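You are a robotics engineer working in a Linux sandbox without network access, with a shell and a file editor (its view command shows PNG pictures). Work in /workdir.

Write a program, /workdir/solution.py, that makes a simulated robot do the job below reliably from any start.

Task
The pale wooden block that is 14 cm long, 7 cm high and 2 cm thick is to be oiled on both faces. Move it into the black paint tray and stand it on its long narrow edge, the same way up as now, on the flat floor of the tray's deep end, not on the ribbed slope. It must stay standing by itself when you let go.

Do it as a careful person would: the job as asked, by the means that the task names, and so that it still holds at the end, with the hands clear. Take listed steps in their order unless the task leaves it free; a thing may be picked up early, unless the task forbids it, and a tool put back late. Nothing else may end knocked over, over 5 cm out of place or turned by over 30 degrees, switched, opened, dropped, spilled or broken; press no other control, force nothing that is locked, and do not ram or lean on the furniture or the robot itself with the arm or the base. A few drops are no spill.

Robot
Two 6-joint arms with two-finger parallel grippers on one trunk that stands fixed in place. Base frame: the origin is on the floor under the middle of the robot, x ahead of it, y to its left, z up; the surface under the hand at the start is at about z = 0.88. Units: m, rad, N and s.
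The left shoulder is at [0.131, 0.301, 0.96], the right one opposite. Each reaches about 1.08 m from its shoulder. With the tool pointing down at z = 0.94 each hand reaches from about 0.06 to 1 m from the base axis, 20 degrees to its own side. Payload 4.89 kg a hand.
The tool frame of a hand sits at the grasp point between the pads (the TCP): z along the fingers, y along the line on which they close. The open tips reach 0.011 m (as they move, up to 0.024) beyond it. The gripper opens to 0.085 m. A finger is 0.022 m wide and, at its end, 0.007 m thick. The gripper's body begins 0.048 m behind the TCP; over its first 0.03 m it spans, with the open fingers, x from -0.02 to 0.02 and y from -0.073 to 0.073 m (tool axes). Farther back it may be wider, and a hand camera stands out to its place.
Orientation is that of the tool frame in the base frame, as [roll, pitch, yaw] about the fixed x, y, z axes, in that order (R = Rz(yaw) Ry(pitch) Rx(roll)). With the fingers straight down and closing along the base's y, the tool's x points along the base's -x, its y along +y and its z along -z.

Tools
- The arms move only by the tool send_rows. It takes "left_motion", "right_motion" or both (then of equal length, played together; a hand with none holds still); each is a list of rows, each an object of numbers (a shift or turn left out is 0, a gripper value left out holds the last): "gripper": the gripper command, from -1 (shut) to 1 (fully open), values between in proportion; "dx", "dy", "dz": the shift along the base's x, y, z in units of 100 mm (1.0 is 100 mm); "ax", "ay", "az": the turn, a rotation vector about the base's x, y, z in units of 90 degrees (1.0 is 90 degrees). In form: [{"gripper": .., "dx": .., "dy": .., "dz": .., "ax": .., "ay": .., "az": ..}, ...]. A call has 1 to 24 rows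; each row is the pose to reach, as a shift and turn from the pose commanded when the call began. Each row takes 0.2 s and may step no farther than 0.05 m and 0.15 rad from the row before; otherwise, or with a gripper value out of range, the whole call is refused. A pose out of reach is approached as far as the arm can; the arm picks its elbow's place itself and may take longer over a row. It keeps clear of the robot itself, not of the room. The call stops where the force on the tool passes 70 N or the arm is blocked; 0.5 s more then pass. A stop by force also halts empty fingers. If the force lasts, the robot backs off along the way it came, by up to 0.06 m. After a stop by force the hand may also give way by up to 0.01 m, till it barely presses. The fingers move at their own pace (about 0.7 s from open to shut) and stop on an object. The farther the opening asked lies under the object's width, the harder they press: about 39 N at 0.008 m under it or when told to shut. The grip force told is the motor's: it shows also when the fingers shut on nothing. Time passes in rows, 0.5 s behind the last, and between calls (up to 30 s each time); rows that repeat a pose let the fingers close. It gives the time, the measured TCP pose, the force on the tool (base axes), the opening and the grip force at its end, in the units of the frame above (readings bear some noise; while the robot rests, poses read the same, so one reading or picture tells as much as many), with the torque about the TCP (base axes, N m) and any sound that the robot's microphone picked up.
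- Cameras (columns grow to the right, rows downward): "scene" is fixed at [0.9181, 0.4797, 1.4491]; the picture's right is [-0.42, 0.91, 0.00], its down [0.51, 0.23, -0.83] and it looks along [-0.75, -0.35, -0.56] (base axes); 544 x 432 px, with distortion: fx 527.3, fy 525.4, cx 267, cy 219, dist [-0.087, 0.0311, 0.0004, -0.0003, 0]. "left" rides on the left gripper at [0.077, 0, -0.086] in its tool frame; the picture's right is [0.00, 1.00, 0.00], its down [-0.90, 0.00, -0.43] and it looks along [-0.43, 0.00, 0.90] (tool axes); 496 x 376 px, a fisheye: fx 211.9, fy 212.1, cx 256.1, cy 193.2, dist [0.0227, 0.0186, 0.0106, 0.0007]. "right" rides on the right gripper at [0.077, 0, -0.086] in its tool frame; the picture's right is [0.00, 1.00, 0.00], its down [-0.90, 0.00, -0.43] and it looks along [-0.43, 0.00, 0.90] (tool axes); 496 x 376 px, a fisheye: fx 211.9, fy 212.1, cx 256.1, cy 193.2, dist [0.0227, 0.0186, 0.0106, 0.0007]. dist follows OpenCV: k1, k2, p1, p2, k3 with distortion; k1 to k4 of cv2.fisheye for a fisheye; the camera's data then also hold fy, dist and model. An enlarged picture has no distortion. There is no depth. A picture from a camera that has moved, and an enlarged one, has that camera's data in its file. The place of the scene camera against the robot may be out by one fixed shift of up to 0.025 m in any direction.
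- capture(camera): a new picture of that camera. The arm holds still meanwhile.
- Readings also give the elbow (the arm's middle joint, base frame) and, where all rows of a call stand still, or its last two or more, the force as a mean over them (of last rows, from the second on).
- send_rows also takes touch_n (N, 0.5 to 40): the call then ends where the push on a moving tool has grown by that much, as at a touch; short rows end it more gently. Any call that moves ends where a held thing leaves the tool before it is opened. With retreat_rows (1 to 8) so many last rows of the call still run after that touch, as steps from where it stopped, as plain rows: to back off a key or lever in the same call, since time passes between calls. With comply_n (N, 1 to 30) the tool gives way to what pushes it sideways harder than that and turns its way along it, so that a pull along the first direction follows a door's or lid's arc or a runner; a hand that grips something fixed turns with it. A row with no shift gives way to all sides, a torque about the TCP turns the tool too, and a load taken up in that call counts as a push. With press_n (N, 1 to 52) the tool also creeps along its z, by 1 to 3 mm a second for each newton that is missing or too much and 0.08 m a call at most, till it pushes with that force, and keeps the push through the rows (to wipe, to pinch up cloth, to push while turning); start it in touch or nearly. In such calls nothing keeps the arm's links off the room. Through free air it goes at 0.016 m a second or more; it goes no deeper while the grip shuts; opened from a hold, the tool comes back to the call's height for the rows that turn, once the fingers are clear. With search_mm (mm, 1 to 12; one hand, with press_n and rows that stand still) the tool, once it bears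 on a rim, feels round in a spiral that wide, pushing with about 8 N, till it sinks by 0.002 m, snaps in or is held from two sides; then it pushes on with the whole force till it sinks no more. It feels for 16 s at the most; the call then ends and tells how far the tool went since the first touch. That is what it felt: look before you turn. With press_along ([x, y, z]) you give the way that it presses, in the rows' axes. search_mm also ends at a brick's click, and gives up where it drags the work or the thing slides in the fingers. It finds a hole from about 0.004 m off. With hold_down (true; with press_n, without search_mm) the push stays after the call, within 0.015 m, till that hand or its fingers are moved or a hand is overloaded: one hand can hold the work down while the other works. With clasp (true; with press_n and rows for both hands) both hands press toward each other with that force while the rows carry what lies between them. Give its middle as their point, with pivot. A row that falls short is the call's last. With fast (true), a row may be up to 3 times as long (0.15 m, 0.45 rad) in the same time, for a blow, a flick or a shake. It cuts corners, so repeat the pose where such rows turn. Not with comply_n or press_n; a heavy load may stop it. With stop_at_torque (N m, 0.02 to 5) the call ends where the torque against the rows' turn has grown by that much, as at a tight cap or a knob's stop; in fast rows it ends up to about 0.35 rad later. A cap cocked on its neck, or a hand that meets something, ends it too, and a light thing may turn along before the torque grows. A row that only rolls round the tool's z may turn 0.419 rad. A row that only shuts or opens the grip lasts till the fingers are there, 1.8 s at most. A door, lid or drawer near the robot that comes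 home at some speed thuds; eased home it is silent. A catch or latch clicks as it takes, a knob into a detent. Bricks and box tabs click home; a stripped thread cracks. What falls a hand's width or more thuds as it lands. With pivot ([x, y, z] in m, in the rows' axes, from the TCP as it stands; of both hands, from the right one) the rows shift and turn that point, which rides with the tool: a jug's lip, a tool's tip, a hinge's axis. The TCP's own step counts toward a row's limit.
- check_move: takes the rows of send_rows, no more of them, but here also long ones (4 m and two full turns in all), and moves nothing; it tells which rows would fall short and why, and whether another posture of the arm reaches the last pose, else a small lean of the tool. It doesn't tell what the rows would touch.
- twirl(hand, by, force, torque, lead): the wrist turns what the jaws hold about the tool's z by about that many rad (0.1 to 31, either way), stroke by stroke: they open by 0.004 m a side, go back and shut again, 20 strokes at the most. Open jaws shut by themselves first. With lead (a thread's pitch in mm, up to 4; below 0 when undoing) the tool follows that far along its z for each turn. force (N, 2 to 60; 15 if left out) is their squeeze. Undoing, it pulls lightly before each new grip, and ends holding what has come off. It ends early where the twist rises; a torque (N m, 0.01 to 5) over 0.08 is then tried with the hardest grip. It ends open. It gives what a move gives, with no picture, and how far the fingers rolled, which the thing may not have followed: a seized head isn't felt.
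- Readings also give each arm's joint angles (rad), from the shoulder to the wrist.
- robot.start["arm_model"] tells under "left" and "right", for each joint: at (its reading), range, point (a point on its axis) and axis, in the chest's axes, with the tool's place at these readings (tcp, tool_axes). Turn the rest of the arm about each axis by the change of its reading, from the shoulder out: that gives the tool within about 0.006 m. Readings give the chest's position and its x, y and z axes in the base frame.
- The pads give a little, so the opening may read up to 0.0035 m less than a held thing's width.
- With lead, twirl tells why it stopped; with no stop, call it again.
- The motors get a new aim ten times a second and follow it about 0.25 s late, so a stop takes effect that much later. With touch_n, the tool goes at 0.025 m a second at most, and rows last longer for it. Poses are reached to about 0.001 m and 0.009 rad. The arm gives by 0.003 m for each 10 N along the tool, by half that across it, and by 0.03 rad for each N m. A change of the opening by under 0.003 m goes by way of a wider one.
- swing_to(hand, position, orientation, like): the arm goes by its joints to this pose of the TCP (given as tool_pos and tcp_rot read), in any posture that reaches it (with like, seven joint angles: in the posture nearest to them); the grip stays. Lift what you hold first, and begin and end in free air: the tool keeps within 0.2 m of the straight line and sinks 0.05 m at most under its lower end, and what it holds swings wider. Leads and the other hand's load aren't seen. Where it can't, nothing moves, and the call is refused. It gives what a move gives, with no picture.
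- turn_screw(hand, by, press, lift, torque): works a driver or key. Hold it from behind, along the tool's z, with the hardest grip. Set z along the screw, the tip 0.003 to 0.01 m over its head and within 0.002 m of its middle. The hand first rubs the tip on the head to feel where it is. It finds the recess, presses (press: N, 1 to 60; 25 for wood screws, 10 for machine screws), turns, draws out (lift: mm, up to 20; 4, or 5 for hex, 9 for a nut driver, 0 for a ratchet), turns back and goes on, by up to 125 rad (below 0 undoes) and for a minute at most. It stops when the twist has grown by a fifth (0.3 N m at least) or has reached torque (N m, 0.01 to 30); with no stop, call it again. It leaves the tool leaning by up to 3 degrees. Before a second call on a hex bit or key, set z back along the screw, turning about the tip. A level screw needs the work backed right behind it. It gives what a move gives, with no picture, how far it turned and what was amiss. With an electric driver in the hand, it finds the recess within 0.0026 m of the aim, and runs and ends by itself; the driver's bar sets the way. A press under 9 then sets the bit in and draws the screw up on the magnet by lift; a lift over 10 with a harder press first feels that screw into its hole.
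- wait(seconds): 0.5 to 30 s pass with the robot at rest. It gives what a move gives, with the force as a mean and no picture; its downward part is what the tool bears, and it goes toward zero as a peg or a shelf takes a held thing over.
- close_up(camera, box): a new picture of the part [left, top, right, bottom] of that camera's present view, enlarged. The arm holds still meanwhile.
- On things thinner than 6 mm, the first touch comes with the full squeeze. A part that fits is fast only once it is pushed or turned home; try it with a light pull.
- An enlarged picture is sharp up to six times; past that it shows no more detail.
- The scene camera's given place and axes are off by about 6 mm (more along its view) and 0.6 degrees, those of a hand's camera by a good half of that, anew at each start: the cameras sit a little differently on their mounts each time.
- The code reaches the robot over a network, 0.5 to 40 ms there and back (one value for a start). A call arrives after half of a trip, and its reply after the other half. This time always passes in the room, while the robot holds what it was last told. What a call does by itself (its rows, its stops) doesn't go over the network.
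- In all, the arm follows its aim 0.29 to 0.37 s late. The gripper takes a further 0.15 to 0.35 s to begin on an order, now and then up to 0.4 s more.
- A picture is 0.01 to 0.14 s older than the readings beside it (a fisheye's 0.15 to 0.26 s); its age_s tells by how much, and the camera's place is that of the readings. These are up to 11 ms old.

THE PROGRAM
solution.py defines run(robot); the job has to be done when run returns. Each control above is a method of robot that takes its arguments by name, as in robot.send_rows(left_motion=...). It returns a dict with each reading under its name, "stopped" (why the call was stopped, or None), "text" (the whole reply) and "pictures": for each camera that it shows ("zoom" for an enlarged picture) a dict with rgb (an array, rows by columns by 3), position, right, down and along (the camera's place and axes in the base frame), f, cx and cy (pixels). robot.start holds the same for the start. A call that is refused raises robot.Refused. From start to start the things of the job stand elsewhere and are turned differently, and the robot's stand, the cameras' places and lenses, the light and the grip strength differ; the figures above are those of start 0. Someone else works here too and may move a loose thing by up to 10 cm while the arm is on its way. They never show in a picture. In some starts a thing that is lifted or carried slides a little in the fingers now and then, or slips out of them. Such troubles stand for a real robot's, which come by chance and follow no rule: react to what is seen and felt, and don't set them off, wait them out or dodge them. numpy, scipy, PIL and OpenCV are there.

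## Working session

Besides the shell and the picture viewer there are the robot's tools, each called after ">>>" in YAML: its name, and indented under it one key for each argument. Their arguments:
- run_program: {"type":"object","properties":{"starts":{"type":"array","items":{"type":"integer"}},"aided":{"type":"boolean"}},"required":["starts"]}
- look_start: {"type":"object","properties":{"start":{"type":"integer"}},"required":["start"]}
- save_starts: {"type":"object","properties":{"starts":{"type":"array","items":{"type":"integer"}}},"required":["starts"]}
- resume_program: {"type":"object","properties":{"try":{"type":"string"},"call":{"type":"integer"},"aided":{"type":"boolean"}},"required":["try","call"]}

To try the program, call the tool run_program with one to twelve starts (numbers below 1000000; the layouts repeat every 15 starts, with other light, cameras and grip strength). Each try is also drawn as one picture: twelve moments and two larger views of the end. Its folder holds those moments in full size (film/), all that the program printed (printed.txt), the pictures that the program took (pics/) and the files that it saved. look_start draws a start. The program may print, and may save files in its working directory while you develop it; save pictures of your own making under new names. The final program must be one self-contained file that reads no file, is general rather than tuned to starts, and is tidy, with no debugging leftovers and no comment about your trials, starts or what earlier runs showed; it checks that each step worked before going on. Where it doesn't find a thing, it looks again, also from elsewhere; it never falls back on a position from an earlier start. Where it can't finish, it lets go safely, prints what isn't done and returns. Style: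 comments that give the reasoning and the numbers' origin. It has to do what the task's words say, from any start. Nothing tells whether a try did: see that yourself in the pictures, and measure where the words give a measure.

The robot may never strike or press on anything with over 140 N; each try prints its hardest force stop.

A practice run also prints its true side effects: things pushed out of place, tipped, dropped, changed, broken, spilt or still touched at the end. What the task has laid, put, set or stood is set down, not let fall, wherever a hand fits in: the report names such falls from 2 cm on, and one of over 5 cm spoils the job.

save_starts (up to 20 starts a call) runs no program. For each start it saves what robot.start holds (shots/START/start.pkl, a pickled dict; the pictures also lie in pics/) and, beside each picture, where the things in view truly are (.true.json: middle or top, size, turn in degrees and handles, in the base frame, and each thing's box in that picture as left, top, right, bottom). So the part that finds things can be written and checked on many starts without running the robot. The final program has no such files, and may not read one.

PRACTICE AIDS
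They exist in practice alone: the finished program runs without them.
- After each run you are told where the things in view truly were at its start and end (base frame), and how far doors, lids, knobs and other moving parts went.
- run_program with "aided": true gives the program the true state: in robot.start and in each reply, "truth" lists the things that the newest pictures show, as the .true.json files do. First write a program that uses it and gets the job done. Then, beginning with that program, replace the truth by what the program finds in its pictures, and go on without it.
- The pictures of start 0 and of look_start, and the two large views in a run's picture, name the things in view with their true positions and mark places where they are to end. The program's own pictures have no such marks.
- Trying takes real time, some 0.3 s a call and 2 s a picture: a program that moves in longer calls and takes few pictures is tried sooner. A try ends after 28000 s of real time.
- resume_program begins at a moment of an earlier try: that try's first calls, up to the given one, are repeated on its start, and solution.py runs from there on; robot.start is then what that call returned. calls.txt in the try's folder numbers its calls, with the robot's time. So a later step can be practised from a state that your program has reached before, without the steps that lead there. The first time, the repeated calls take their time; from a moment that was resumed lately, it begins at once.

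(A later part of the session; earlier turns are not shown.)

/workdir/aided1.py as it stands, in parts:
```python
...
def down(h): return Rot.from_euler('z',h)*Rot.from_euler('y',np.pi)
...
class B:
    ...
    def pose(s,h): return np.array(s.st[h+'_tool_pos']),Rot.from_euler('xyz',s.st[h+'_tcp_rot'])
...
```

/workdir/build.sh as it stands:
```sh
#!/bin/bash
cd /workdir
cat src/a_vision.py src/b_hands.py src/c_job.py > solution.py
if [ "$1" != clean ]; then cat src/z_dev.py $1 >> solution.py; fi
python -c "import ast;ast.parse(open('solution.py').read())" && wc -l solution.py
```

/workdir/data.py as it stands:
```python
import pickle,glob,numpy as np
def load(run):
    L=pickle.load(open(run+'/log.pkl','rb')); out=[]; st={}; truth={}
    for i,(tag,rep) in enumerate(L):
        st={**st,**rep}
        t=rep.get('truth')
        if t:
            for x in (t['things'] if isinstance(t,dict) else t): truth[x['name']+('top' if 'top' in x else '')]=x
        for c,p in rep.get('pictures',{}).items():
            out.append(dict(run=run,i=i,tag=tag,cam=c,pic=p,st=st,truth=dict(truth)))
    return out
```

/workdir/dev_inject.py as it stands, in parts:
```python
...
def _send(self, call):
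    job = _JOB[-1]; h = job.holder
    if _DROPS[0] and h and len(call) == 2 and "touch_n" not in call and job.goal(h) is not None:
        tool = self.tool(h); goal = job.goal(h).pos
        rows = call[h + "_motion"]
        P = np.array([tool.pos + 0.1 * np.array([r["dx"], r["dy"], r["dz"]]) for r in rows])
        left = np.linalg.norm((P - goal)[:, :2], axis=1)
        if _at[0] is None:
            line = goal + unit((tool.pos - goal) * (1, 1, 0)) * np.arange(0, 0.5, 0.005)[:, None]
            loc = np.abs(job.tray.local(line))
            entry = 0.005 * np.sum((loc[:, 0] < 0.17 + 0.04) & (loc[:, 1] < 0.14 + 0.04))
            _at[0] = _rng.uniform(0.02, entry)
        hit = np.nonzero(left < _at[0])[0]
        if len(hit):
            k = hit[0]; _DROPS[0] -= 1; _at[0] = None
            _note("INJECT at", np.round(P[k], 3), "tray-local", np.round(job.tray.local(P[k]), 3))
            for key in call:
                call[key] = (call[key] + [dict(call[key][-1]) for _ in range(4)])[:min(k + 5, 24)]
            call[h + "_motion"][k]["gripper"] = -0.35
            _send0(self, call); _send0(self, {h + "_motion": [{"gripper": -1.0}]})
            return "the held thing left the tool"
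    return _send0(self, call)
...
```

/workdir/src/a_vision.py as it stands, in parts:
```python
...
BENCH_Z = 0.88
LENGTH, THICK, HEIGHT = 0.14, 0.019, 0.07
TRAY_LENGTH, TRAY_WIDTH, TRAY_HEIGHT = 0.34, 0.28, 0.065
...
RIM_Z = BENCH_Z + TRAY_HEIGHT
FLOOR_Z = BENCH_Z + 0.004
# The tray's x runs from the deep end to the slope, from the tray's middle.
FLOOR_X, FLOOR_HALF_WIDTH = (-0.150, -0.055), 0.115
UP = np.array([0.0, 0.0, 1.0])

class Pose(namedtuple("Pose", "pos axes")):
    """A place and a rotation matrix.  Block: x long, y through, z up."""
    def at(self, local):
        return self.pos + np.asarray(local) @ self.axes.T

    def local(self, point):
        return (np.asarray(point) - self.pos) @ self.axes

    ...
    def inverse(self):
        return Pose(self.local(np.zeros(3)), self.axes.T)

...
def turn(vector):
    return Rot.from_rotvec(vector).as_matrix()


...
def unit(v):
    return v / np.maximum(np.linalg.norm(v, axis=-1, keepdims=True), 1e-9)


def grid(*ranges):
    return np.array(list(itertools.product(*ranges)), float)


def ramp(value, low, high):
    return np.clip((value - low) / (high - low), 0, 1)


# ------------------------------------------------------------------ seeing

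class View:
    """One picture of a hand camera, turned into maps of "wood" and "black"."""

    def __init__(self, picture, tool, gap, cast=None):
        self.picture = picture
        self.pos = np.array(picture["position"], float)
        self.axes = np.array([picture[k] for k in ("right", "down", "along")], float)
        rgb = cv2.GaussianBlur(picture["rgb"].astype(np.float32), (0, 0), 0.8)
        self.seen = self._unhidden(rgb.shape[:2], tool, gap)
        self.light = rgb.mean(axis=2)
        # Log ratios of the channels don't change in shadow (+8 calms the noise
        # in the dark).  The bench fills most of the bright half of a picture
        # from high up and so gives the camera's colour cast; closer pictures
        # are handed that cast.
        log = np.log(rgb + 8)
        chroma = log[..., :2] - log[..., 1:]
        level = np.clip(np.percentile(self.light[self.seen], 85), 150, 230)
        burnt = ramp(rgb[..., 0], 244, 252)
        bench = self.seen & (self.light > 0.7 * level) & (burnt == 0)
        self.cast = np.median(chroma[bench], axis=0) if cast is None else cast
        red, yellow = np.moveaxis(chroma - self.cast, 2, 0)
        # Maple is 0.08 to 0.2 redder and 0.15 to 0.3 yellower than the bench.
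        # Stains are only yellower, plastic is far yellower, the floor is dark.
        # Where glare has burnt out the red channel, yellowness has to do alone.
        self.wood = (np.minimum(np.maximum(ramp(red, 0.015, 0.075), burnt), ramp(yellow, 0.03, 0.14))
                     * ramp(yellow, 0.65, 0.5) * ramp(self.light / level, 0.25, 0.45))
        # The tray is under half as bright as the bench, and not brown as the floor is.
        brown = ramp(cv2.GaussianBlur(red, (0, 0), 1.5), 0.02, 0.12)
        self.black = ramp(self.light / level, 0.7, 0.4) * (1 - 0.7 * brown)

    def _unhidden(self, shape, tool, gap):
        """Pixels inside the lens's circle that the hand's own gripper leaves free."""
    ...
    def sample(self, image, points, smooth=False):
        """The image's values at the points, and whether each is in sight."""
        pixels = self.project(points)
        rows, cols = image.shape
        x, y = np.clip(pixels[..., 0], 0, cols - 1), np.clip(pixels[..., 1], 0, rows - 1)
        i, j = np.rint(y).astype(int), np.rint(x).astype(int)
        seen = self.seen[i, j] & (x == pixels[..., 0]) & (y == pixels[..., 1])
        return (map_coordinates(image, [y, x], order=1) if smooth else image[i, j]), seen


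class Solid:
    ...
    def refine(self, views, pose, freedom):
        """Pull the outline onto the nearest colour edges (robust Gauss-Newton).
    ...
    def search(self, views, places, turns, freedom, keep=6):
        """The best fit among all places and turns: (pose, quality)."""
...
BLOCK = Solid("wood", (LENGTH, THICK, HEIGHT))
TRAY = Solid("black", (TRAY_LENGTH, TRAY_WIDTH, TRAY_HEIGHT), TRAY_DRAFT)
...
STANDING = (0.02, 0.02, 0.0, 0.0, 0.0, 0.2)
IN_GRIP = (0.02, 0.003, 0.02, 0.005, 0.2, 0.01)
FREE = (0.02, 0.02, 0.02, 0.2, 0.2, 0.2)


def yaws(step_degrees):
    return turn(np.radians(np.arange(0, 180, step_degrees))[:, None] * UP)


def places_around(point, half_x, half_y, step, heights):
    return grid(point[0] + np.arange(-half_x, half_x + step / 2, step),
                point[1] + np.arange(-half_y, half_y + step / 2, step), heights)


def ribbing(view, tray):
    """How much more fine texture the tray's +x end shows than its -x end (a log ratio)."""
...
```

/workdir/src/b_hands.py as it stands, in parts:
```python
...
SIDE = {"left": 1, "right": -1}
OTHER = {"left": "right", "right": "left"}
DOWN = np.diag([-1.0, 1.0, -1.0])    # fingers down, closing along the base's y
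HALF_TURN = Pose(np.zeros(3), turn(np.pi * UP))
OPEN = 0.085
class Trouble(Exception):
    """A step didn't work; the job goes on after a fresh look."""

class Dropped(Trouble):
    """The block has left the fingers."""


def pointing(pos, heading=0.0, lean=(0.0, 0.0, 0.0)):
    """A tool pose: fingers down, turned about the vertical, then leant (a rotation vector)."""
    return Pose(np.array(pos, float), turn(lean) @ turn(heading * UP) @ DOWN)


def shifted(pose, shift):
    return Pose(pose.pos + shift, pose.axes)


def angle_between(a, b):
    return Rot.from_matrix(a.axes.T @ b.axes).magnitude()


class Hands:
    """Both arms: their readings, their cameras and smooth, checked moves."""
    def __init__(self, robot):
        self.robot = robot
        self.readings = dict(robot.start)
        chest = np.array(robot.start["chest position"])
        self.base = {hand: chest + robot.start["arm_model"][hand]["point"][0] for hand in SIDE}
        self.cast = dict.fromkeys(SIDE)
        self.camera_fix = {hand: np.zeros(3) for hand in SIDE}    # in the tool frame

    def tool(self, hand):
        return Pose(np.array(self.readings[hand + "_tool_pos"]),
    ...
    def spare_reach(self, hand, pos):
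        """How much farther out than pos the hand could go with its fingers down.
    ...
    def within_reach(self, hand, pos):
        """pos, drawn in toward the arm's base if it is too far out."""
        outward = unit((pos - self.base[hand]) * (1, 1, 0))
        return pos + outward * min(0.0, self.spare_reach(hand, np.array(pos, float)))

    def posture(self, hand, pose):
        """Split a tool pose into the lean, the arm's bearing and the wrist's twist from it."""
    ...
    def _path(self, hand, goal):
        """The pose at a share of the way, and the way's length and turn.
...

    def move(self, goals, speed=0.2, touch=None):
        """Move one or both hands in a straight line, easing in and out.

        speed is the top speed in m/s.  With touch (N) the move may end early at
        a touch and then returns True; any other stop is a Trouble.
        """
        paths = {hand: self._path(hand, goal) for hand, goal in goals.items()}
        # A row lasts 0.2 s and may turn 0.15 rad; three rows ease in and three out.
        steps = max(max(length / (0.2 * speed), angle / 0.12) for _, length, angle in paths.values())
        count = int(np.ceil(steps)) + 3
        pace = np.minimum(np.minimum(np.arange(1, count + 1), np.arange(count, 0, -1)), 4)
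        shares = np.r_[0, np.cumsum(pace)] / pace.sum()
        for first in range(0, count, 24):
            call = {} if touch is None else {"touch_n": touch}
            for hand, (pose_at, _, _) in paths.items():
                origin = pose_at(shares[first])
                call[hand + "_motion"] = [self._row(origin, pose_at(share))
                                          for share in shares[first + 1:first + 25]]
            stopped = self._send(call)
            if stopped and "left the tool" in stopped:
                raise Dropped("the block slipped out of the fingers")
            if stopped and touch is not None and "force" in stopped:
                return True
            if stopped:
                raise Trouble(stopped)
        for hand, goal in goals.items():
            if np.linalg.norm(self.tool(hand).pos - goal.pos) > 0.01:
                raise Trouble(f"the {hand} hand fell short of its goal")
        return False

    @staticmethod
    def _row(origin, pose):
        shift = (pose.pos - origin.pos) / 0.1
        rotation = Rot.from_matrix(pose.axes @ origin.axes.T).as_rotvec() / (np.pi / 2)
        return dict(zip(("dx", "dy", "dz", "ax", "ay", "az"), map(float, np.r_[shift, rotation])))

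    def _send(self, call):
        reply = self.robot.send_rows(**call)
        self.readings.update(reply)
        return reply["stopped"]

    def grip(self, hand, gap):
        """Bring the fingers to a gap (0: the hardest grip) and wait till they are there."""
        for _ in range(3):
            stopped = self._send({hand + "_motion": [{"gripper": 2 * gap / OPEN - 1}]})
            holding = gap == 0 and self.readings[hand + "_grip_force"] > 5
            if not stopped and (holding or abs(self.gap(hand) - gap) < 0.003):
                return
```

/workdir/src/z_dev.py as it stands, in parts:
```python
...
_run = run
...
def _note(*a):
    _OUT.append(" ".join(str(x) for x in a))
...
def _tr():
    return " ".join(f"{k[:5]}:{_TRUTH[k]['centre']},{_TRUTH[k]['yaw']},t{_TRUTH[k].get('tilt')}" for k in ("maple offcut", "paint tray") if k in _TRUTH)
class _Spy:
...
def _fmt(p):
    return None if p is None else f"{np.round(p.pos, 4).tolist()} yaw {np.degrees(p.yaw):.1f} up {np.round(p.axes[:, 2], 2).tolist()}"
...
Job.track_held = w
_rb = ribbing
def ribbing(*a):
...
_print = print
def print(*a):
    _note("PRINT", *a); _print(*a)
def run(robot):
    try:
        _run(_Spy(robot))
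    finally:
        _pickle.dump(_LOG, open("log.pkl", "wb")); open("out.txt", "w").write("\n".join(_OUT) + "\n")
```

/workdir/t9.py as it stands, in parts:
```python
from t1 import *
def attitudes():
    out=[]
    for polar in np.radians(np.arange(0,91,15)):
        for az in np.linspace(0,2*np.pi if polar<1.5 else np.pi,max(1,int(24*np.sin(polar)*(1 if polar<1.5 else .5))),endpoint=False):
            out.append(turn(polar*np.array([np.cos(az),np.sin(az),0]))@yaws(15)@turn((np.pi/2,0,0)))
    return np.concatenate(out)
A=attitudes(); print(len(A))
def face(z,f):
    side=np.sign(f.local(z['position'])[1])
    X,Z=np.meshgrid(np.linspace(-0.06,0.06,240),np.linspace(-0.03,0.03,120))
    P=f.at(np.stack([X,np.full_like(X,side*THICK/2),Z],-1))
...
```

View /tmp/a.png

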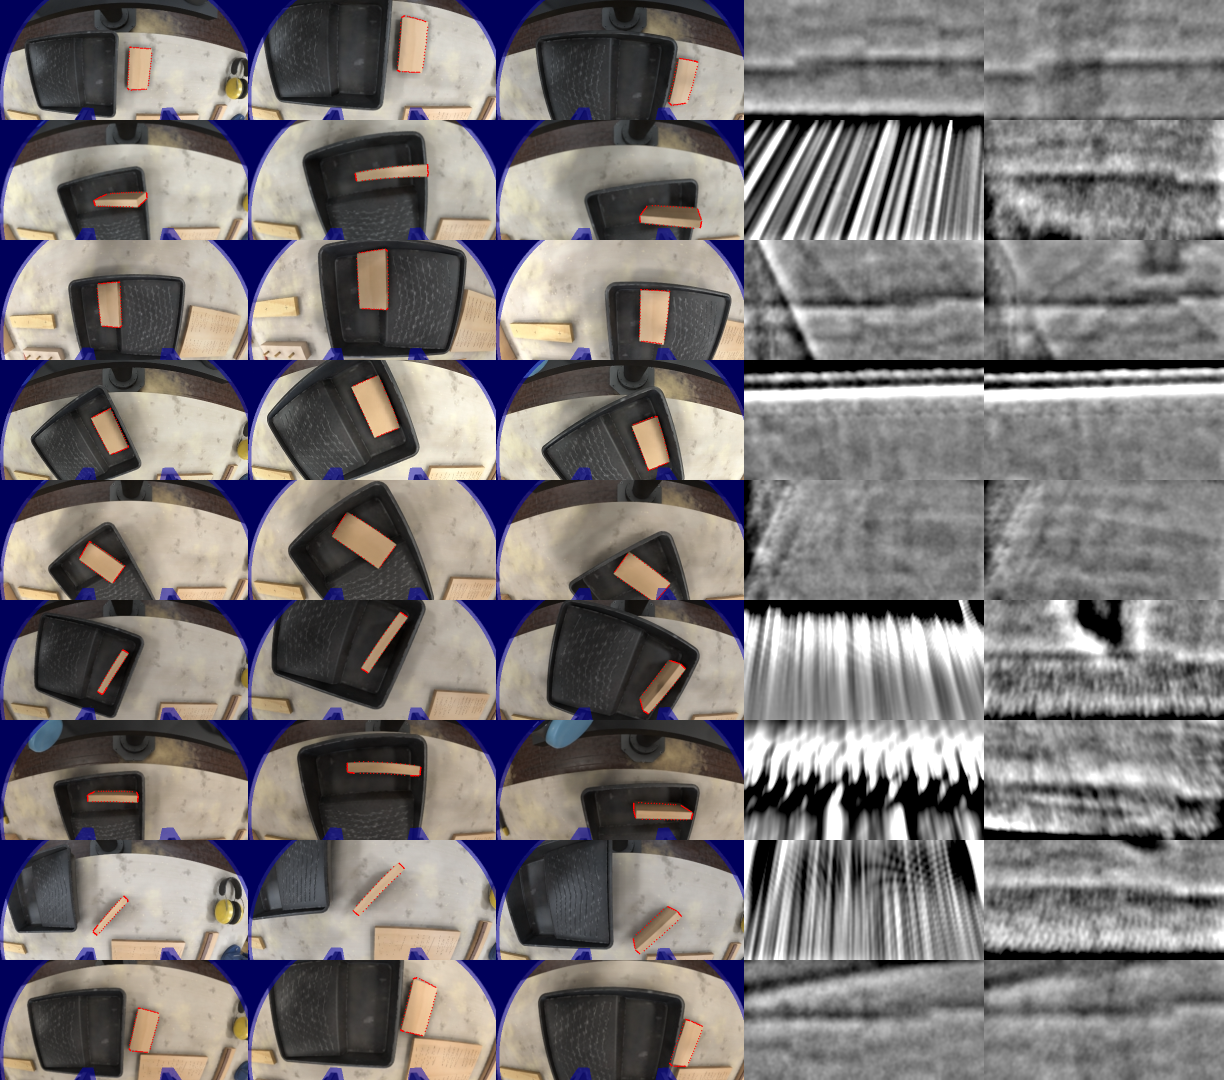

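```bash
cd /workdir && cp -r src src_v1 && python - <<'EOF'
s=open('src/a_vision.py').read()
s=s.replace('''# The tray's x runs from the deep end to the slope, from the tray's middle.
FLOOR_X, FLOOR_HALF_WIDTH = (-0.150, -0.055), 0.115
''','''# The tray's x runs from the deep end to the slope, from the tray's middle.  Its bed
# (x, then z) is the flat floor, a step and the slope.  The block may stand on the
# part of the floor that keeps 0.015 from the step.
TRAY_BED = (-0.04, -0.0175, 0.17), (FLOOR_Z, 0.907, 0.934)
FLOOR_X, FLOOR_HALF_WIDTH = (-0.150, -0.055), 0.115
''')
s=s.replace('''def ramp(value, low, high):
    return np.clip((value - low) / (high - low), 0, 1)
''','''def ramp(value, low, high):
    return np.clip((value - low) / (high - low), 0, 1)


def inward(tray, points):
    """How far inside the tray's outer rim the points lie, seen from above."""
    return np.min((TRAY_LENGTH / 2, TRAY_WIDTH / 2) - np.abs(tray.local(points)[..., :2]), axis=-1)


def ground(tray, points):
    """The height of the bench or the tray under the points (the rim is 0.01 wide)."""
    depth = inward(tray, points)
    wall = np.interp(depth, (0.01, 0.021), (RIM_Z, FLOOR_Z))
    bed = np.interp(tray.local(points)[..., 0], *TRAY_BED)
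    return np.where(depth > 0, np.maximum(wall, bed), BENCH_Z)
''')
s=s.replace('''    """One picture of a hand camera, turned into maps of "wood" and "black"."""

    def __init__(self, picture, tool, gap, cast=None):
        self.picture = picture
''','''    """One picture of a hand camera, turned into maps of "wood", "black" and "bare" bench."""

    def __init__(self, picture, tool, gap, cast=None):
        self.picture = picture
        self.tray = None         # once it is known, its walls are allowed for
''')
s=s.replace('''        self.black = ramp(self.light / level, 0.7, 0.4) * (1 - 0.7 * brown)
''','''        self.black = ramp(self.light / level, 0.7, 0.4) * (1 - 0.7 * brown)
        self.bare = (self.wood < 0.3) & (self.light > 0.5 * level) & (np.abs(yellow) < 0.4)
''')
s=s.replace('''        return (map_coordinates(image, [y, x], order=1) if smooth else image[i, j]), seen
''','''        if image is self.wood and self.tray is not None:
            seen &= ~self._behind_wall(points)
        return (map_coordinates(image, [y, x], order=1) if smooth else image[i, j]), seen

    def _behind_wall(self, points):
        """Whether the lines of sight pass under the tray's rim, give or take 0.005."""
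        share = (RIM_Z - points[..., 2:]) / (self.pos[2] - points[..., 2:])
        at_rim = inward(self.tray, points + share * (self.pos - points))
        return (share[..., 0] > 0) & np.where(inward(self.tray, points) > 0.01, at_rim < 0.015, at_rim > -0.005)
''')
s=s.replace('''IN_GRIP = (0.02, 0.003, 0.02, 0.005, 0.2, 0.01)
''','')
s=s.replace('''def places_around(point''','''def attitudes():
    """Every way the block can lie, in steps of 15 degrees."""
    tips = []
    for slant in np.radians(np.arange(0, 91, 15)):
        for toward in np.linspace(0, 2 * np.pi, max(1, int(24 * np.sin(slant))), endpoint=False):
            tips.append(turn(slant * np.array([np.cos(toward), np.sin(toward), 0])))
    return (np.array(tips)[:, None] @ yaws(15) @ LAID_FLAT).reshape(-1, 3, 3)


def places_around(point''')
s=s.replace('''FREE = (0.02, 0.02, 0.02, 0.2, 0.2, 0.2)
''','''FREE = (0.02, 0.02, 0.02, 0.2, 0.2, 0.2)
LAID_FLAT = turn((np.pi / 2, 0, 0))
''')
open('src/a_vision.py','w').write(s)

s=open('src/b_hands.py').read()
s=s.replace('''class Dropped(Trouble):
    """The block has left the fingers."""


''','')
s=s.replace('''def angle_between(a, b):''','''def backed(tool, distance):
    """The tool drawn back along its fingers."""
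    return shifted(tool, -distance * tool.axes[:, 2])


def angle_between(a, b):''')
s=s.replace('''        self.camera_fix = {hand: np.zeros(3) for hand in SIDE}    # in the tool frame
''','''        self.camera_fix = {hand: np.zeros(3) for hand in SIDE}    # in the tool frame
        self.overshoot = {}      # how far each hand went on after the block slipped out
''')
a=s.index("    def move(self"); b=s.index("    @staticmethod\n    def _row")
s=s[:a]+'''    def move(self, goals, speed=0.2, **feel):
        """Move one or both hands in a straight line, easing in and out.

        speed is the top speed in m/s; feel goes to send_rows.  With touch_n the move
        may end early at a touch and then returns True; any other stop is a Trouble.
        """
        paths = {hand: self._path(hand, goal) for hand, goal in goals.items()}
        starts = {hand: self.tool(hand).pos for hand in goals}
        # A row lasts 0.2 s and may turn 0.15 rad; three rows ease in and three out.
        steps = max(max(length / (0.2 * speed), angle / 0.12) for _, length, angle in paths.values())
        count = int(np.ceil(steps)) + 3
        pace = np.minimum(np.minimum(np.arange(1, count + 1), np.arange(count, 0, -1)), 4)
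        shares = np.r_[0, np.cumsum(pace)] / pace.sum()
        self.overshoot = {}
        for first in range(0, count, 24):
            call = dict(feel)
            for hand, (pose_at, _, _) in paths.items():
                origin = pose_at(shares[first])
                call[hand + "_motion"] = [self._row(origin, pose_at(share))
                                          for share in shares[first + 1:first + 25]]
            stopped = self._send(call)
            if stopped and "left the tool" in stopped:
                # A slip stops the arm about 3.5 rows late.
                for hand, start in starts.items():
                    gone = self.tool(hand).pos - start
                    late = 3.5 * paths[hand][1] * np.diff(shares).max()
                    self.overshoot[hand] = unit(gone) * min(np.linalg.norm(gone), late)
                raise Trouble("the block slipped out of the fingers")
            if stopped and "touch_n" in feel and "force" in stopped:
                return True
            if stopped:
                raise Trouble(stopped)
        for hand, goal in goals.items():
            if "press_n" not in feel and np.linalg.norm(self.tool(hand).pos - goal.pos) > 0.01:
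                raise Trouble(f"the {hand} hand fell short of its goal")
        return False

'''+s[b:]
s=s.replace('''        reply = self.robot.send_rows(**call)
''','''        try:
            reply = self.robot.send_rows(**call)
        except self.robot.Refused as refusal:
            raise Trouble(f"a move was refused: {refusal}") from refusal
''')
open('src/b_hands.py','w').write(s)
EOF
cat > src/c_job.py <<'EOF'


# ------------------------------------------------------------------ gripping

# pose: the tool in the block's frame; gap: the opening to come in with; width: what the
# fingers close on; feel: how much deeper they grope for the ground; cost: lowest is best.
Grasp = namedtuple("Grasp", "pose gap width feel cost")
# The usual grip is across the thickness, the TCP 0.028 under the top: the whole pad
# bears, and the gripper's body stays 0.02 above the block and clear of the tray's rim.
TOP = Pose(np.array([0.0, 0.0, HEIGHT / 2 - 0.028]), DOWN)
NARROW = 0.045               # an opening that fits between the block and a wall


def grasps():
    """Ways to grip the block.  By an end or over a face, it has to be handed over afterward."""
    ways = [Grasp(shifted(TOP, (along, 0, up)), gap, THICK, 0.0, 10 * (abs(along) + up) + OPEN - gap)
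            for along, up, gap in grid((0, -0.03, 0.03), (0, 0.018), (OPEN, NARROW))]
    end = Pose(np.array([LENGTH / 2 - 0.02, 0, 0]), turn((0, np.pi / 2, 0)) @ DOWN)
    ways.append(Grasp(end, NARROW, THICK, 0.0, 2.0))
    # Over a face the open tips reach 0.01 down its edges, off the middle to leave
    # room for the other hand.
    for along in (0.04, -0.04):
        face = Pose(np.array([along, THICK / 2 + 0.001, 0]), LAID_FLAT.T @ DOWN)
        ways.append(Grasp(face, OPEN, HEIGHT, 0.014, 2.0))
    return [way._replace(pose=pose) for way in ways
            for twin in (way.pose, HALF_TURN @ way.pose) for pose in (twin, twin @ HALF_TURN)]


def clearance(tray, tool, gap):
    """The least height of the gripper over the bench and tray, were it 0.003 wider all round."""
    tip = 0.024 - 0.013 * (gap / OPEN) ** 2
    z = np.arange(tip, -0.08, -0.004)
    # Finger, knuckle and body, after the sizes given with the task.
    half_x, out = (np.interp(tip - z, (0.035, 0.047, 0.06), sizes) + 0.003
                   for sizes in ((0.011, 0.02, 0.02), (0.008, 0.025, 0.031)))
    shell = [np.c_[sx * half_x, sy * (gap / 2 + part * out), z]
             for sx, sy, part in grid((-1, 0, 1), (-1, 1), (0, 0.5, 1))]
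    camera = grid((0.05, 0.075, 0.1), (-0.025, 0, 0.025), (-0.07,))
    points = tool.at(np.vstack(shell + [camera]))
    return np.min(points[:, 2] - ground(tray, points))


def squared(axes, direction):
    """The axes, turned so that the one nearest to a direction lies along it."""
    nearest = axes[:, np.argmax(np.abs(direction @ axes))]
    return Rot.align_vectors([direction], [nearest * np.sign(nearest @ direction)])[0].as_matrix() @ axes


def pinched(held):
    """The pads centre what they hold and square it to themselves."""
    return Pose(held.pos * (1, 0, 1), squared(held.axes, np.array([0.0, 1.0, 0.0])))


def foot(block):
    return block.at(BLOCK.corners)[:, 2].min()


def tilt(block):
    return np.arccos(np.clip(block.axes[2, 2], -1, 1))


# ------------------------------------------------------------------ the job

CARRY_Z = RIM_Z + 0.025      # the block's foot passes the rim, even after a small slide
CARRY_SPEED = 0.08           # under half the 0.19 m/s that would tip it if it fell
TOUCH = 5                    # N; well over the sensor's noise and the block's 1.3 N
GOOD_BLOCK, GOOD_TRAY = 0.75, 0.5    # least share of the outline that must show
MEETING = np.array([0.52, 0.0, 1.08])    # for handing over: between the arms, above the tray's rim
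ATTEMPTS = 10


class Job:
    def __init__(self, robot):
        self.hands = Hands(robot)
        self.tray = self.block = None
        self.overview = []       # the first pictures from high up
        self.holder = None       # the hand that has the block
        self.held = None         # the block's pose in that hand's tool frame

    def look(self, hand):
        view = self.hands.look(hand)
        view.tray = self.tray
        return view

    def travel(self, hand, goal, speed=0.2):
        """Move a hand while the other keeps 0.42 to its side, high up, and watches the tray."""
        other = OTHER[hand]
        side = SIDE[other]
        y = side * (max(side * goal.pos[1], side * self.tray.pos[1]) + 0.42)
        post = pointing((np.clip(self.tray.pos[0], 0.45, 0.6), y, 1.2), 0.0, (-side * 0.45, 0, 0))
        self.hands.move({hand: goal, other: post}, speed)

    def nearer_hand(self, point):
        return max(SIDE, key=lambda hand: self.hands.spare_reach(hand, point))

    # ---- finding the tray

    def survey(self):
        """Pictures from high over the bench: first in front of the arms, then from elsewhere."""
        for x, left_y, right_y in ((0.48, 0.33, -0.1), (0.64, 0.15, -0.3), (0.45, 0.55, 0.1),
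                                   (0.45, 0.0, -0.45)):
            self.hands.move({"left": pointing((x, left_y, 1.22)),
                             "right": pointing((x + 0.04, right_y, 1.22))})
            views = [self.look(hand) for hand in SIDE]
            self.overview = self.overview or views
            yield views

    def find_tray(self):
        places = places_around((0.55, 0), 0.35, 0.7, 0.012, [RIM_Z - TRAY_HEIGHT / 2])
        for views in self.survey():
            found, quality = TRAY.search(views, places, yaws(6), STANDING, 3)
            if quality > GOOD_TRAY:
                self.tray = found
                if self.find_deep_end():
                    return
                self.tray = None
        raise Trouble("the tray and its deep end weren't made out")

    def find_deep_end(self):
        """Look straight down into the tray: the ribs make the slope the rougher end."""
        hand = self.nearer_hand(self.tray.pos)
        for ahead, z in ((0.04, 1.2), (0.0, 1.16), (0.08, 1.14)):
            x, y, _ = self.tray.pos
            self.travel(hand, pointing(self.hands.within_reach(hand, (x + ahead, y, z))))
            views = [self.look(h) for h in (hand, OTHER[hand])]
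            evidence = ribbing(views[0], self.tray) if self.track_tray(views) else 0.0
            # The ribs give about 1.6.
            if abs(evidence) > 0.5:
                self.tray = self.tray if evidence > 0 else self.tray @ HALF_TURN
                return True
        return False

    def track_tray(self, views):
        """Find the tray again; somebody may have moved it by 0.1."""
        found, quality = TRAY.search(views, places_around(
            self.tray.pos, 0.132, 0.132, 0.012, self.tray.pos[2:]), yaws(6), STANDING, 3)
        if quality > GOOD_TRAY:
            self.tray = found if found.axes[:, 0] @ self.tray.axes[:, 0] > 0 else found @ HALF_TURN
            for view in views:
                view.tray = self.tray
        return quality > GOOD_TRAY

    # ---- finding the block

    def find_block(self):
        """Look closely where it was last known to be, then wherever the survey suggests."""
        if self.block is not None and self.inspect(self.block.pos):
            return
        ways = [(HEIGHT, yaws(10), STANDING)]
        if self.block is not None:
            ways.append((THICK, yaws(10) @ LAID_FLAT, (0.02, 0, 0.02, 0, 0.2, 0)))
        for views in self.survey():
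            for height, turns, freedom in ways:
                # Farther than 0.35 from a camera, the fisheye shows too little to go by.
                places = places_around((0.55, 0), 0.35, 0.85, 0.008, [BENCH_Z + height / 2])
                off = np.min([np.linalg.norm((places - view.pos)[:, :2], axis=1) for view in views], axis=0)
                found, quality = BLOCK.search(views, places[off < 0.35], turns, freedom)
                if quality > 0.6 and self.inspect(found.pos):
                    return
        raise Trouble("the block wasn't found")

    def inspect(self, point):
        """Look for the block within 0.15 of a point, from two sides or, unless it stands, three."""
        hand, views = self.nearer_hand(point), []
        for ahead, aside, z in ((0.06, 0.07, 1.16), (0.06, -0.07, 1.16), (0.15, 0.0, 1.12)):
            self.travel(hand, pointing(self.hands.within_reach(hand, (point[0] + ahead, point[1] + aside, z))))
            views.append(self.look(hand))
            if len(views) == 1:
                continue
            if inward(self.tray, point) > -0.1:
                self.track_tray(views)
            if len(views) == 2:
                found, quality = BLOCK.search(views, places_around(
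                    point, 0.15, 0.15, 0.006, [BENCH_Z + HEIGHT / 2]), yaws(6), (0.02, 0.02, 0.01, 0, 0, 0.2))
                good = quality > 0.9
            else:
                found, quality = BLOCK.search(views, places_around(
                    point, 0.15, 0.15, 0.01, np.arange(0.89, 0.975, 0.01)), attitudes(), FREE, 10)
                good = quality > GOOD_BLOCK
            if good:
                self.block = self.settled(self.same_way_up(found))
                return True
        return False

    def same_way_up(self, found):
        """Both long edges look alike, so tell the top from the block's last pose.

        It is the edge nearer to where the top was.  If the block has toppled, its
        middle has gone about 0.045 toward the top; that is weighed against 0.025.
        """
        toward = UP
        if self.block is not None:
            top = self.block.axes[:, 2]
            toward = 0.025 * top + (found.pos - self.block.pos) * (1, 1, 0) * max(top[2], 0)
        return found if found.axes[:, 2] @ toward > 0 else Pose(found.pos, found.axes * (1, -1, -1))

    def settled(self, found):
        """A fit within 0.1 rad of level is level, and rests on what is within 0.015 under it."""
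        level = Pose(found.pos, squared(found.axes, UP))
        drop = foot(level) - ground(self.tray, level.pos)
        return shifted(level, -drop * UP) if angle_between(level, found) < 0.1 and abs(drop) < 0.015 else found

    def measure(self, view):
        """Measure the resting block anew; somebody may have shifted or turned it."""
        freedom = np.r_[0.012, 0.012, 0.012, 0.01 + 0.2 * np.abs(self.block.axes[2])]
        found, quality = BLOCK.search([view], places_around(
            self.block.pos, 0.13, 0.13, 0.005, self.block.pos[2:]),
            turn(np.radians(np.arange(-90, 90, 6))[:, None] * UP) @ self.block.axes, freedom, 4)
        if quality < GOOD_BLOCK:
            raise Trouble("the block isn't where it was")
        self.block = self.settled(found)

    # ---- picking up

    def choose_grasp(self):
        """The best hand and grasp for the block as it lies, and whether the fingers have room."""
        options = []
        for hand, grasp in itertools.product(SIDE, grasps()):
            tool = self.block @ grasp.pose
            lean, _, twist = self.hands.posture(hand, tool)
            reach = min(self.hands.spare_reach(hand, backed(tool, back).pos) for back in (0, 0.14))
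            # Held over a face, the top edge has to come round to the other hand
            # without the wrist meeting its stop at 3.05 rad.
            wrong_way_round = grasp.pose.axes[2, 1] * SIDE[hand] > 0.5
            if np.linalg.norm(lean) > 0.8 or abs(twist) > 2.8 or reach < 0 or wrong_way_round:
                continue
            room = clearance(self.tray, tool, grasp.gap)
            placer = hand if grasp.cost < 1 else OTHER[hand]
            cost = grasp.cost + 0.02 * abs(twist) - 0.3 * reach + (self.goal(placer) is None) - 20 * min(room, 0.01)
            options.append((room < 0, cost, hand, grasp))
        if not options:
            raise Trouble("no hand can get at the block")
        cramped, _, hand, grasp = min(options, key=lambda option: option[:2])
        return hand, grasp, not cramped

    def close_in(self):
        """Come over the block in two stages, measuring it at each, till it is seen to stay put."""
        for _ in range(5):
            hand, grasp, roomy = self.choose_grasp()
            for extra in (0.07, 0.0):
                before = self.block
                self.travel(hand, self.poised(grasp, extra))
                self.measure(self.look(hand))
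                if np.linalg.norm(self.block.pos - before.pos) > 0.02 or angle_between(self.block, before) > 0.15:
                    break
            else:
                return hand, grasp, roomy
        raise Trouble("the block doesn't stay put")

    def poised(self, grasp, extra=0.0):
        """The tool 0.06 or more short of a grasp, and high enough to pass over the rim."""
        tool = self.block @ grasp.pose
        return backed(tool, max(0.06, RIM_Z + 0.04 - tool.pos[2]) + extra)

    def pick(self):
        hands = self.hands
        hand, grasp, roomy = self.close_in()
        if not roomy and self.drag_clear(hand):
            self.find_block()
            hand, grasp, _ = self.close_in()
        tool = self.block @ grasp.pose
        hands.grip(hand, grasp.gap)
        hands.move({hand: self.poised(grasp)})
        if hands.move({hand: backed(tool, -grasp.feel)}, 0.025, touch_n=TOUCH):
            if tool.local(hands.tool(hand).pos)[2] < -0.005:
                raise Trouble("the fingers met something on the way down")
            # The tips stand on the ground, and come 0.005 forward as they close.
            hands.move({hand: backed(hands.tool(hand), 0.006)})
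        self.take_hold(hand, grasp.width)

    def drag_clear(self, hand):
        """Slide the block away from the tray's wall with shut fingers, to make room for them."""
        x, y, _ = self.tray.local(self.block.pos)
        inside = inward(self.tray, self.block.pos) > 0
        # In the deep end, the open gripper fits over the block between x = -0.09 and -0.08.
        clear = (np.clip(x, -0.083, 0.08), np.clip(y, -0.02, 0.02)) if inside else (1.2 * x, 1.2 * y)
        shift = self.tray.axes @ np.r_[np.subtract(clear, (x, y)), 0]
        if np.linalg.norm(shift) < 0.006:
            return False
        hands = self.hands
        heading = Pose(self.block.pos, hands.tool(hand).axes @ DOWN).yaw
        over = pointing(np.r_[self.block.pos[:2], max(hands.tool(hand).pos[2], RIM_Z + 0.05)], heading)
        hands.move({hand: over})
        hands.grip(hand, 0)
        if hands.move({hand: Pose(self.block.pos + 0.02 * UP, over.axes)}, 0.025, touch_n=3):
            hands.move({hand: shifted(hands.tool(hand), shift)}, 0.02, press_n=4)
        self.clear_hands()
        return True

    def take_hold(self, hand, width):
        """Shut the fingers, check what they hold, and put the hand's camera right by it.

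        The block is still at its known height and now midway between the pads; what
        the picture says otherwise is the error of the camera's mount.
        """
        hands = self.hands
        hands.grip(hand, 0)
        if abs(hands.gap(hand) - width) > 0.005:
            raise Trouble("the fingers didn't close on the block")
        tool = hands.tool(hand)
        self.holder, self.held = hand, pinched(tool.inverse() @ self.block)
        self.block = tool @ self.held
        slides = self.block.pos + np.arange(-0.06, 0.061, 0.004)[:, None] * tool.axes[:, 0]
        seen, quality = BLOCK.search([self.look(hand)], slides, self.block.axes[None], (0.012,) * 3 + (0,) * 3, 2)
        if quality > 0.85:
            error = tool.local(seen.pos) - self.held.pos
            if np.abs(error[1:]).max() < 0.015:
                hands.camera_fix[hand] -= error * (0, 1, 1)
                self.held = shifted(self.held, error * (1, 0, 0))

    # ---- carrying

    def track_held(self, view):
        """Measure how the block sits in the fingers; it can slide and swing between the pads.

        Seen edge-on, a block swung far over looks much like an upright one.  So
        the nearest guesses go first, and only fits near the last pose count.
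        """
        if not self.still_held():
            raise Trouble("the block slipped out of the fingers")
        tool = self.hands.tool(self.holder)
        self.block = tool @ self.held
        freedom = np.ravel(((0.02, 0.003, 0.02), (0.005, 0.2, 0.01)) @ np.abs(self.held.axes))
        for sink, swing, slide in grid((0, 0.012, 0.024), (0, -0.25, 0.25), (0, -0.012, 0.012)):
            found = tool @ Pose(np.array([slide, 0, sink]), turn((0, swing, 0))) @ self.held
            for _ in range(2):
                found = BLOCK.refine([view], found, freedom)
            if (BLOCK.quality([view], found) > 0.85 and angle_between(found, self.block) < 0.6
                    and np.linalg.norm(found.pos - self.block.pos) < 0.035):
                self.held = pinched(tool.inverse() @ found)
                self.block = tool @ self.held
                return

    def still_held(self):
        return self.hands.gap(self.holder) > THICK - 0.006

    def lift(self, z):
        """Raise the block till its lowest corner is at z, also if it slides meanwhile."""
        hands, hand = self.hands, self.holder
        for _ in range(3):
            rise = z - foot(hands.tool(hand) @ self.held)
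            if rise < 0.005:
                return
            hands.move({hand: shifted(hands.tool(hand), rise * UP)}, CARRY_SPEED)
            self.track_held(self.look(hand))

    def hand_over(self):
        """Let the other hand take the block by its top, the two leaning 45 degrees toward each other."""
        hands, giver, taker = self.hands, self.holder, OTHER[self.holder]
        self.lift(MEETING[2] - LENGTH / 2)
        given = self.held.inverse()
        # 0.065 between the two grips lets one gripper's body pass the other's knuckles.
        grasp = shifted(TOP, (given.pos[0] - np.copysign(0.065, given.pos[0]), 0, 0))
        a, b = given.axes[:, 2], grasp.axes[:, 2]
        axes = Rot.align_vectors([-UP, (0, SIDE[giver], 0)], [unit(a + b), unit(b - a)])[0].as_matrix()
        self.travel(giver, Pose(MEETING, axes) @ given, CARRY_SPEED)
        self.track_held(self.look(giver))
        tool = min((self.block @ grasp, self.block @ grasp @ HALF_TURN),
                   key=lambda pose: abs(hands.twist(taker, pose)))
        hands.grip(taker, NARROW)
        hands.move({taker: backed(tool, 0.08)})
        if hands.move({taker: tool}, 0.025, touch_n=TOUCH):
            raise Trouble("the hands met as the block was handed over")
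        self.take_hold(taker, THICK)
        self.withdraw(giver)

    # ---- setting down

    def goal(self, hand):
        """The block's pose in the middle of the flat floor, or up to 0.02 nearer for a long reach."""
        for off in (0.0, 0.01, 0.02):
            side = np.sign(self.tray.local(self.hands.base[hand])[1])
            x, y, _ = self.tray.at((np.mean(FLOOR_X), side * off, 0))
            if self.hands.spare_reach(hand, np.array([x, y, CARRY_Z + 0.045])) > 0:
                return Pose(np.array([x, y, FLOOR_Z + HEIGHT / 2]), self.tray.axes @ turn(np.pi / 2 * UP))
        return None

    def in_deep_end(self, block, margin=0.0):
        x, y, _ = self.tray.local(block.at(BLOCK.corners)).T
        return (x.min() > FLOOR_X[0] - margin and x.max() < FLOOR_X[1] + margin
                and np.abs(y).max() < FLOOR_HALF_WIDTH + margin)

    def tool_for(self, target):
        """The holder's pose that puts the block at target, whichever way round is the smaller turn."""
        hands, hand = self.hands, self.holder
        if tilt(Pose(np.zeros(3), DOWN @ self.held.axes)) > 0.5:
            raise Trouble("the block has swung too far in the fingers")
        now = hands.twist(hand, hands.tool(hand))
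        poses = [pose @ self.held.inverse() for pose in (target, target @ HALF_TURN)]
        # The wrist turns 3.05 rad each way; 2.6 leaves room for corrections.
        return min((pose for pose in poses if abs(hands.twist(hand, pose)) < 2.6),
                   key=lambda pose: abs(hands.twist(hand, pose) - now))

    def place(self):
        """Carry the block over the deep end, lower it to 0.018 over the floor, and set it down.

        The tray and the grip are checked after each move, and the next goes by that.
        """
        hands, hand = self.hands, self.holder
        for _ in range(8):
            goal = self.goal(hand)
            if goal is None:
                raise Trouble(f"the deep end is out of the {hand} hand's reach")
            inside = self.in_deep_end(self.block, 0.005)
            height = FLOOR_Z + 0.018 if inside else CARRY_Z
            self.lift(height)
            target = self.tool_for(shifted(goal, (height - FLOOR_Z) * UP))
            if not inside:
                self.travel(hand, target, CARRY_SPEED)
            elif hands.move({hand: target}, 0.025, touch_n=TOUCH):
                self.lift(CARRY_Z)
            views = [self.look(h) for h in (hand, OTHER[hand])]
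            self.track_held(views[0])
            if not self.track_tray(views):
                self.tray = None
                raise Trouble("the tray isn't where it was")
            if inside and self.in_deep_end(self.block) and foot(self.block) < FLOOR_Z + 0.03 and self.set_down():
                return
        raise Trouble("the block couldn't be brought down on the tray's floor")

    def set_down(self):
        """Lower the block, levelled, till it is felt to bear on the floor; only then let go."""
        hands, hand = self.hands, self.holder
        sunk = Pose(np.r_[self.block.pos[:2], FLOOR_Z + HEIGHT / 2 - 0.015], turn(self.block.yaw * UP))
        touched = hands.move({hand: self.tool_for(sunk)}, 0.015, touch_n=TOUCH)
        self.track_held(self.look(hand))
        # Off level by 0.09 rad, the block's middle has 0.006 left to sink.
        if not touched or abs(foot(self.block) - FLOOR_Z) > 0.012 or tilt(self.block) > 0.09:
            return False
        self.withdraw(hand)
        self.block = self.settled(self.block)
        return True

    def withdraw(self, hand):
        """Open only as far as clears the block, for a wall may be near, and back out."""
        hands = self.hands
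        hands.grip(hand, min(OPEN, hands.gap(hand) + 0.02))
        if hand == self.holder:
            self.holder = None
        hands.move({hand: backed(hands.tool(hand), 0.12)}, 0.1)
        hands.grip(hand, OPEN)

    def check_result(self, hand):
        """With the fingers clear, the block has to be seen standing on the flat floor."""
        views = [self.look(h) for h in (hand, OTHER[hand])]
        self.track_tray(views)
        seen = BLOCK.refine(views[:1], self.block, (0.01, 0.01, 0.004, 0, 0.05, 0.1))
        if not (BLOCK.quality(views[:1], seen) > GOOD_BLOCK and self.in_deep_end(seen, 0.005)
                and np.linalg.norm(seen.pos - self.block.pos) < 0.015 and tilt(seen) < 0.1):
            raise Trouble("the block isn't seen standing in the deep end")

    # ---- after a trouble

    def clear_hands(self):
        """Note where a lost block fell, and bring the empty hands up and open."""
        hands = self.hands
        if self.holder and not self.still_held():
            self.block = shifted(hands.tool(self.holder) @ self.held, -hands.overshoot.get(self.holder, np.zeros(3)))
            self.holder = None
        for hand in SIDE:
            if hand != self.holder and (hands.tool(hand).pos[2] < 1.04 or hands.gap(hand) < OPEN - 0.005):
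                self.withdraw(hand)

    def free_spot(self):
        """A patch of bare bench near the block, within both hands' reach if there is one."""
        spots = places_around((0.5, 0.0), 0.2, 0.5, 0.02, [BENCH_Z])
        patches = spots[:, None] + places_around((0, 0), 0.1, 0.06, 0.01, [0])
        bare = np.any([np.logical_and(*view.sample(view.bare, patches)) for view in self.overview], axis=0)
        if self.tray is not None:
            bare &= inward(self.tray, patches) < -0.02

        def cost(i):
            short = {hand: max(0, -self.hands.spare_reach(hand, spots[i] + 0.19 * UP)) for hand in SIDE}
            return (np.linalg.norm(spots[i] - self.block.pos) + 30 * (1 - bare[i].mean())
                    + 100 * short[self.holder] + 10 * short[OTHER[self.holder]])
        return spots[min(range(len(spots)), key=cost)]

    def park(self):
        """Put the block down on the bench by touch, for a fresh grip or for the other hand."""
        hands, hand = self.hands, self.holder
        self.lift(CARRY_Z + 0.01)
        spot, height = self.free_spot(), hands.tool(hand).pos[2]
        hands.move({hand: pointing(np.r_[spot[:2], height]),
                    OTHER[hand]: pointing((0.45, spot[1] - 0.45 * SIDE[hand], 1.2))}, CARRY_SPEED)
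        hands.move({hand: pointing(spot + 0.01 * UP)}, 0.025, touch_n=TOUCH)
        self.block = hands.tool(hand) @ self.held
        self.withdraw(hand)

    # ---- all in order

    def attempt(self):
        if self.holder:
            self.park()
        if self.tray is None:
            self.find_tray()
        self.find_block()
        self.pick()
        if self.held.axes[2, 2] > -0.7:
            self.hand_over()
        hand = self.holder
        self.place()
        self.check_result(hand)


def run(robot):
    job = Job(robot)
    for _ in range(ATTEMPTS):
        try:
            job.clear_hands()
            job.attempt()
        except Trouble as trouble:
            print(f"Setback: {trouble}.")
        else:
            print("Done: the block stands on the floor of the tray's deep end.")
            return
    try:
        job.clear_hands()
        if job.holder:
            job.park()
    except Trouble as trouble:
        print(f"The hands couldn't be cleared: {trouble}.")
    print("Not done: the block doesn't stand in the tray's deep end.")
EOF
python - <<'EOF'
s=open('/workdir/src/z_dev.py').read()
s=s.replace('''_rb = ribbing''','''_cg = Job.choose_grasp
def w(self):
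    h, g, roomy = _cg(self)
    _note("      grasp", h, np.round(g.pose.pos, 3).tolist(), "gap", g.gap, "w", g.width, "room", round(float(clearance(self.tray, self.block @ g.pose, g.gap)), 4), "block", _fmt(self.block), "local", np.round(self.tray.local(self.block.pos), 3).tolist())
    return h, g, roomy
Job.choose_grasp = w
_rb = ribbing''').replace('"work", ','"attempt", ')
s=s.replace('''        _run(_Spy(robot))
''','''        _run(_Spy(robot))
        _print("TRUTH", _tr())
''')
open('/workdir/src/z_dev.py','w').write(s)
s=open('/workdir/dev_inject.py').read()
s=s.replace("k = hit[0];","k = hit[0];").replace("[:min(k + 5, 24)]","[:min(k + 5, 24)]")
open('/workdir/dev_inject.py','w').write(s)
EOF
./build.sh dev_inject.py && cat > t10.py <<'EOF'
import sys,time,pickle,numpy as np
from data import load
exec(open('solution.py').read().split('# ---- development wrapper')[0])
class R: pass
for s in (120,121,125,126,127,128,129,130,131):
    L=pickle.load(open(f'runs/011_start{s}/log.pkl','rb')); r=R(); r.start=L[0][1]
    job=Job(r)
    D=[d for d in load(f'runs/011_start{s}') if d['tag']!='start' and d['cam']=='left']
    V=[]; cast=None
    for d in D:
        st=d['st']; v=View(d['pic'],Pose(np.array(st['left_tool_pos']),Rot.from_euler('xyz',st['left_tcp_rot']).as_matrix()),st['left_finger_gap'],cast); cast=v.cast; V.append(v)
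    T=D[-1]['truth']; tr=T['paint tray']; B=T['maple offcut']
    job.tray=Pose(np.array(tr['centre']),turn(np.radians(tr['yaw'])*UP)); job.overview=V[:1]
    job.track_tray(V[-3:]); c=np.array(B['centre'])
    b,q=BLOCK.search(V[-3:],places_around(c,0.04,0.04,0.01,np.arange(0.89,0.975,0.01)),attitudes(),FREE,10)
    job.block=job.settled(job.same_way_up(b))
    h,g,roomy=job.choose_grasp()
    print(s,'tray',np.round((job.tray.pos-tr['centre'])*1000),'blk',np.round((job.block.pos-c)*1000),round(np.degrees(tilt(b))),round(np.degrees(tilt(job.block))),B['tilt'],round(q,2),h,np.round(g.pose.pos,3),g.gap,g.width,round(clearance(job.tray,job.block@g.pose,g.gap),4))
EOF
python t10.py
```

```text
1106 solution.py
120 tray [-10.  -1.   0.] blk [-4. -1.  0.] 95 90 90 1.0 right [-0.04 -0.01  0.  ] 0.085 0.07 -0.008
121 tray [-1.  0.  0.] blk [ 2. -0. -5.] 152 28 28 1.0 right [0.    0.    0.007] 0.085 0.019 0.0386
125 tray [-1.  4.  0.] blk [-1.  4. -4.] 104 76 110 1.0 right [-0.04 -0.01  0.  ] 0.085 0.07 0.0029
126 tray [-3.  1.  0.] blk [-0.  1.  0.] 89 90 90 1.0 left [-0.04  0.01  0.  ] 0.085 0.07 -0.052
127 tray [-5.  2.  0.] blk [-3.  2.  6.] 80 80 86 1.0 right [0.04 0.01 0.  ] 0.085 0.07 0.0121
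128 tray [-1. -1.  0.] blk [ 1. -2.  0.] 0 0 0 1.0 left [0.    0.    0.007] 0.045 0.019 0.0046
129 tray [-1.  1.  0.] blk [ 1.  2. 12.] 174 6 0 0.99 right [0.    0.    0.007] 0.085 0.019 0.017
130 tray [-3. 15.  0.] blk [ 0. -2.  0.] 0 0 0 1.0 left [0.    0.    0.007] 0.085 0.019 0.031
131 tray [-3. -3.  0.] blk [-1. -3.  0.] 84 90 90 0.97 left [-0.04  0.01  0.  ] 0.085 0.07 -0.008
```

```bash
cd /workdir && python - <<'EOF'
s=open('src/c_job.py').read()
old=s[s.index("    def settled(self"):s.index("    def measure(self")]
new='''    def settled(self, found):
        """A nearly level fit is level, and rests on what is within 0.015 under it.

        Lying, 0.1 rad keeps the slope's 0.14 apart; standing, the grip forgives more.
        """
        level = Pose(found.pos, squared(found.axes, UP))
        drop = foot(level) - ground(self.tray, level.pos)
        nearly = angle_between(level, found) < (0.2 if tilt(found) < 0.2 else 0.1)
        return shifted(level, -drop * UP) if nearly and abs(drop) < 0.015 else found

'''
s=s.replace(old,new); open('src/c_job.py','w').write(s)
EOF
./build.sh dev_inject.py
```

```text
1110 solution.py
```

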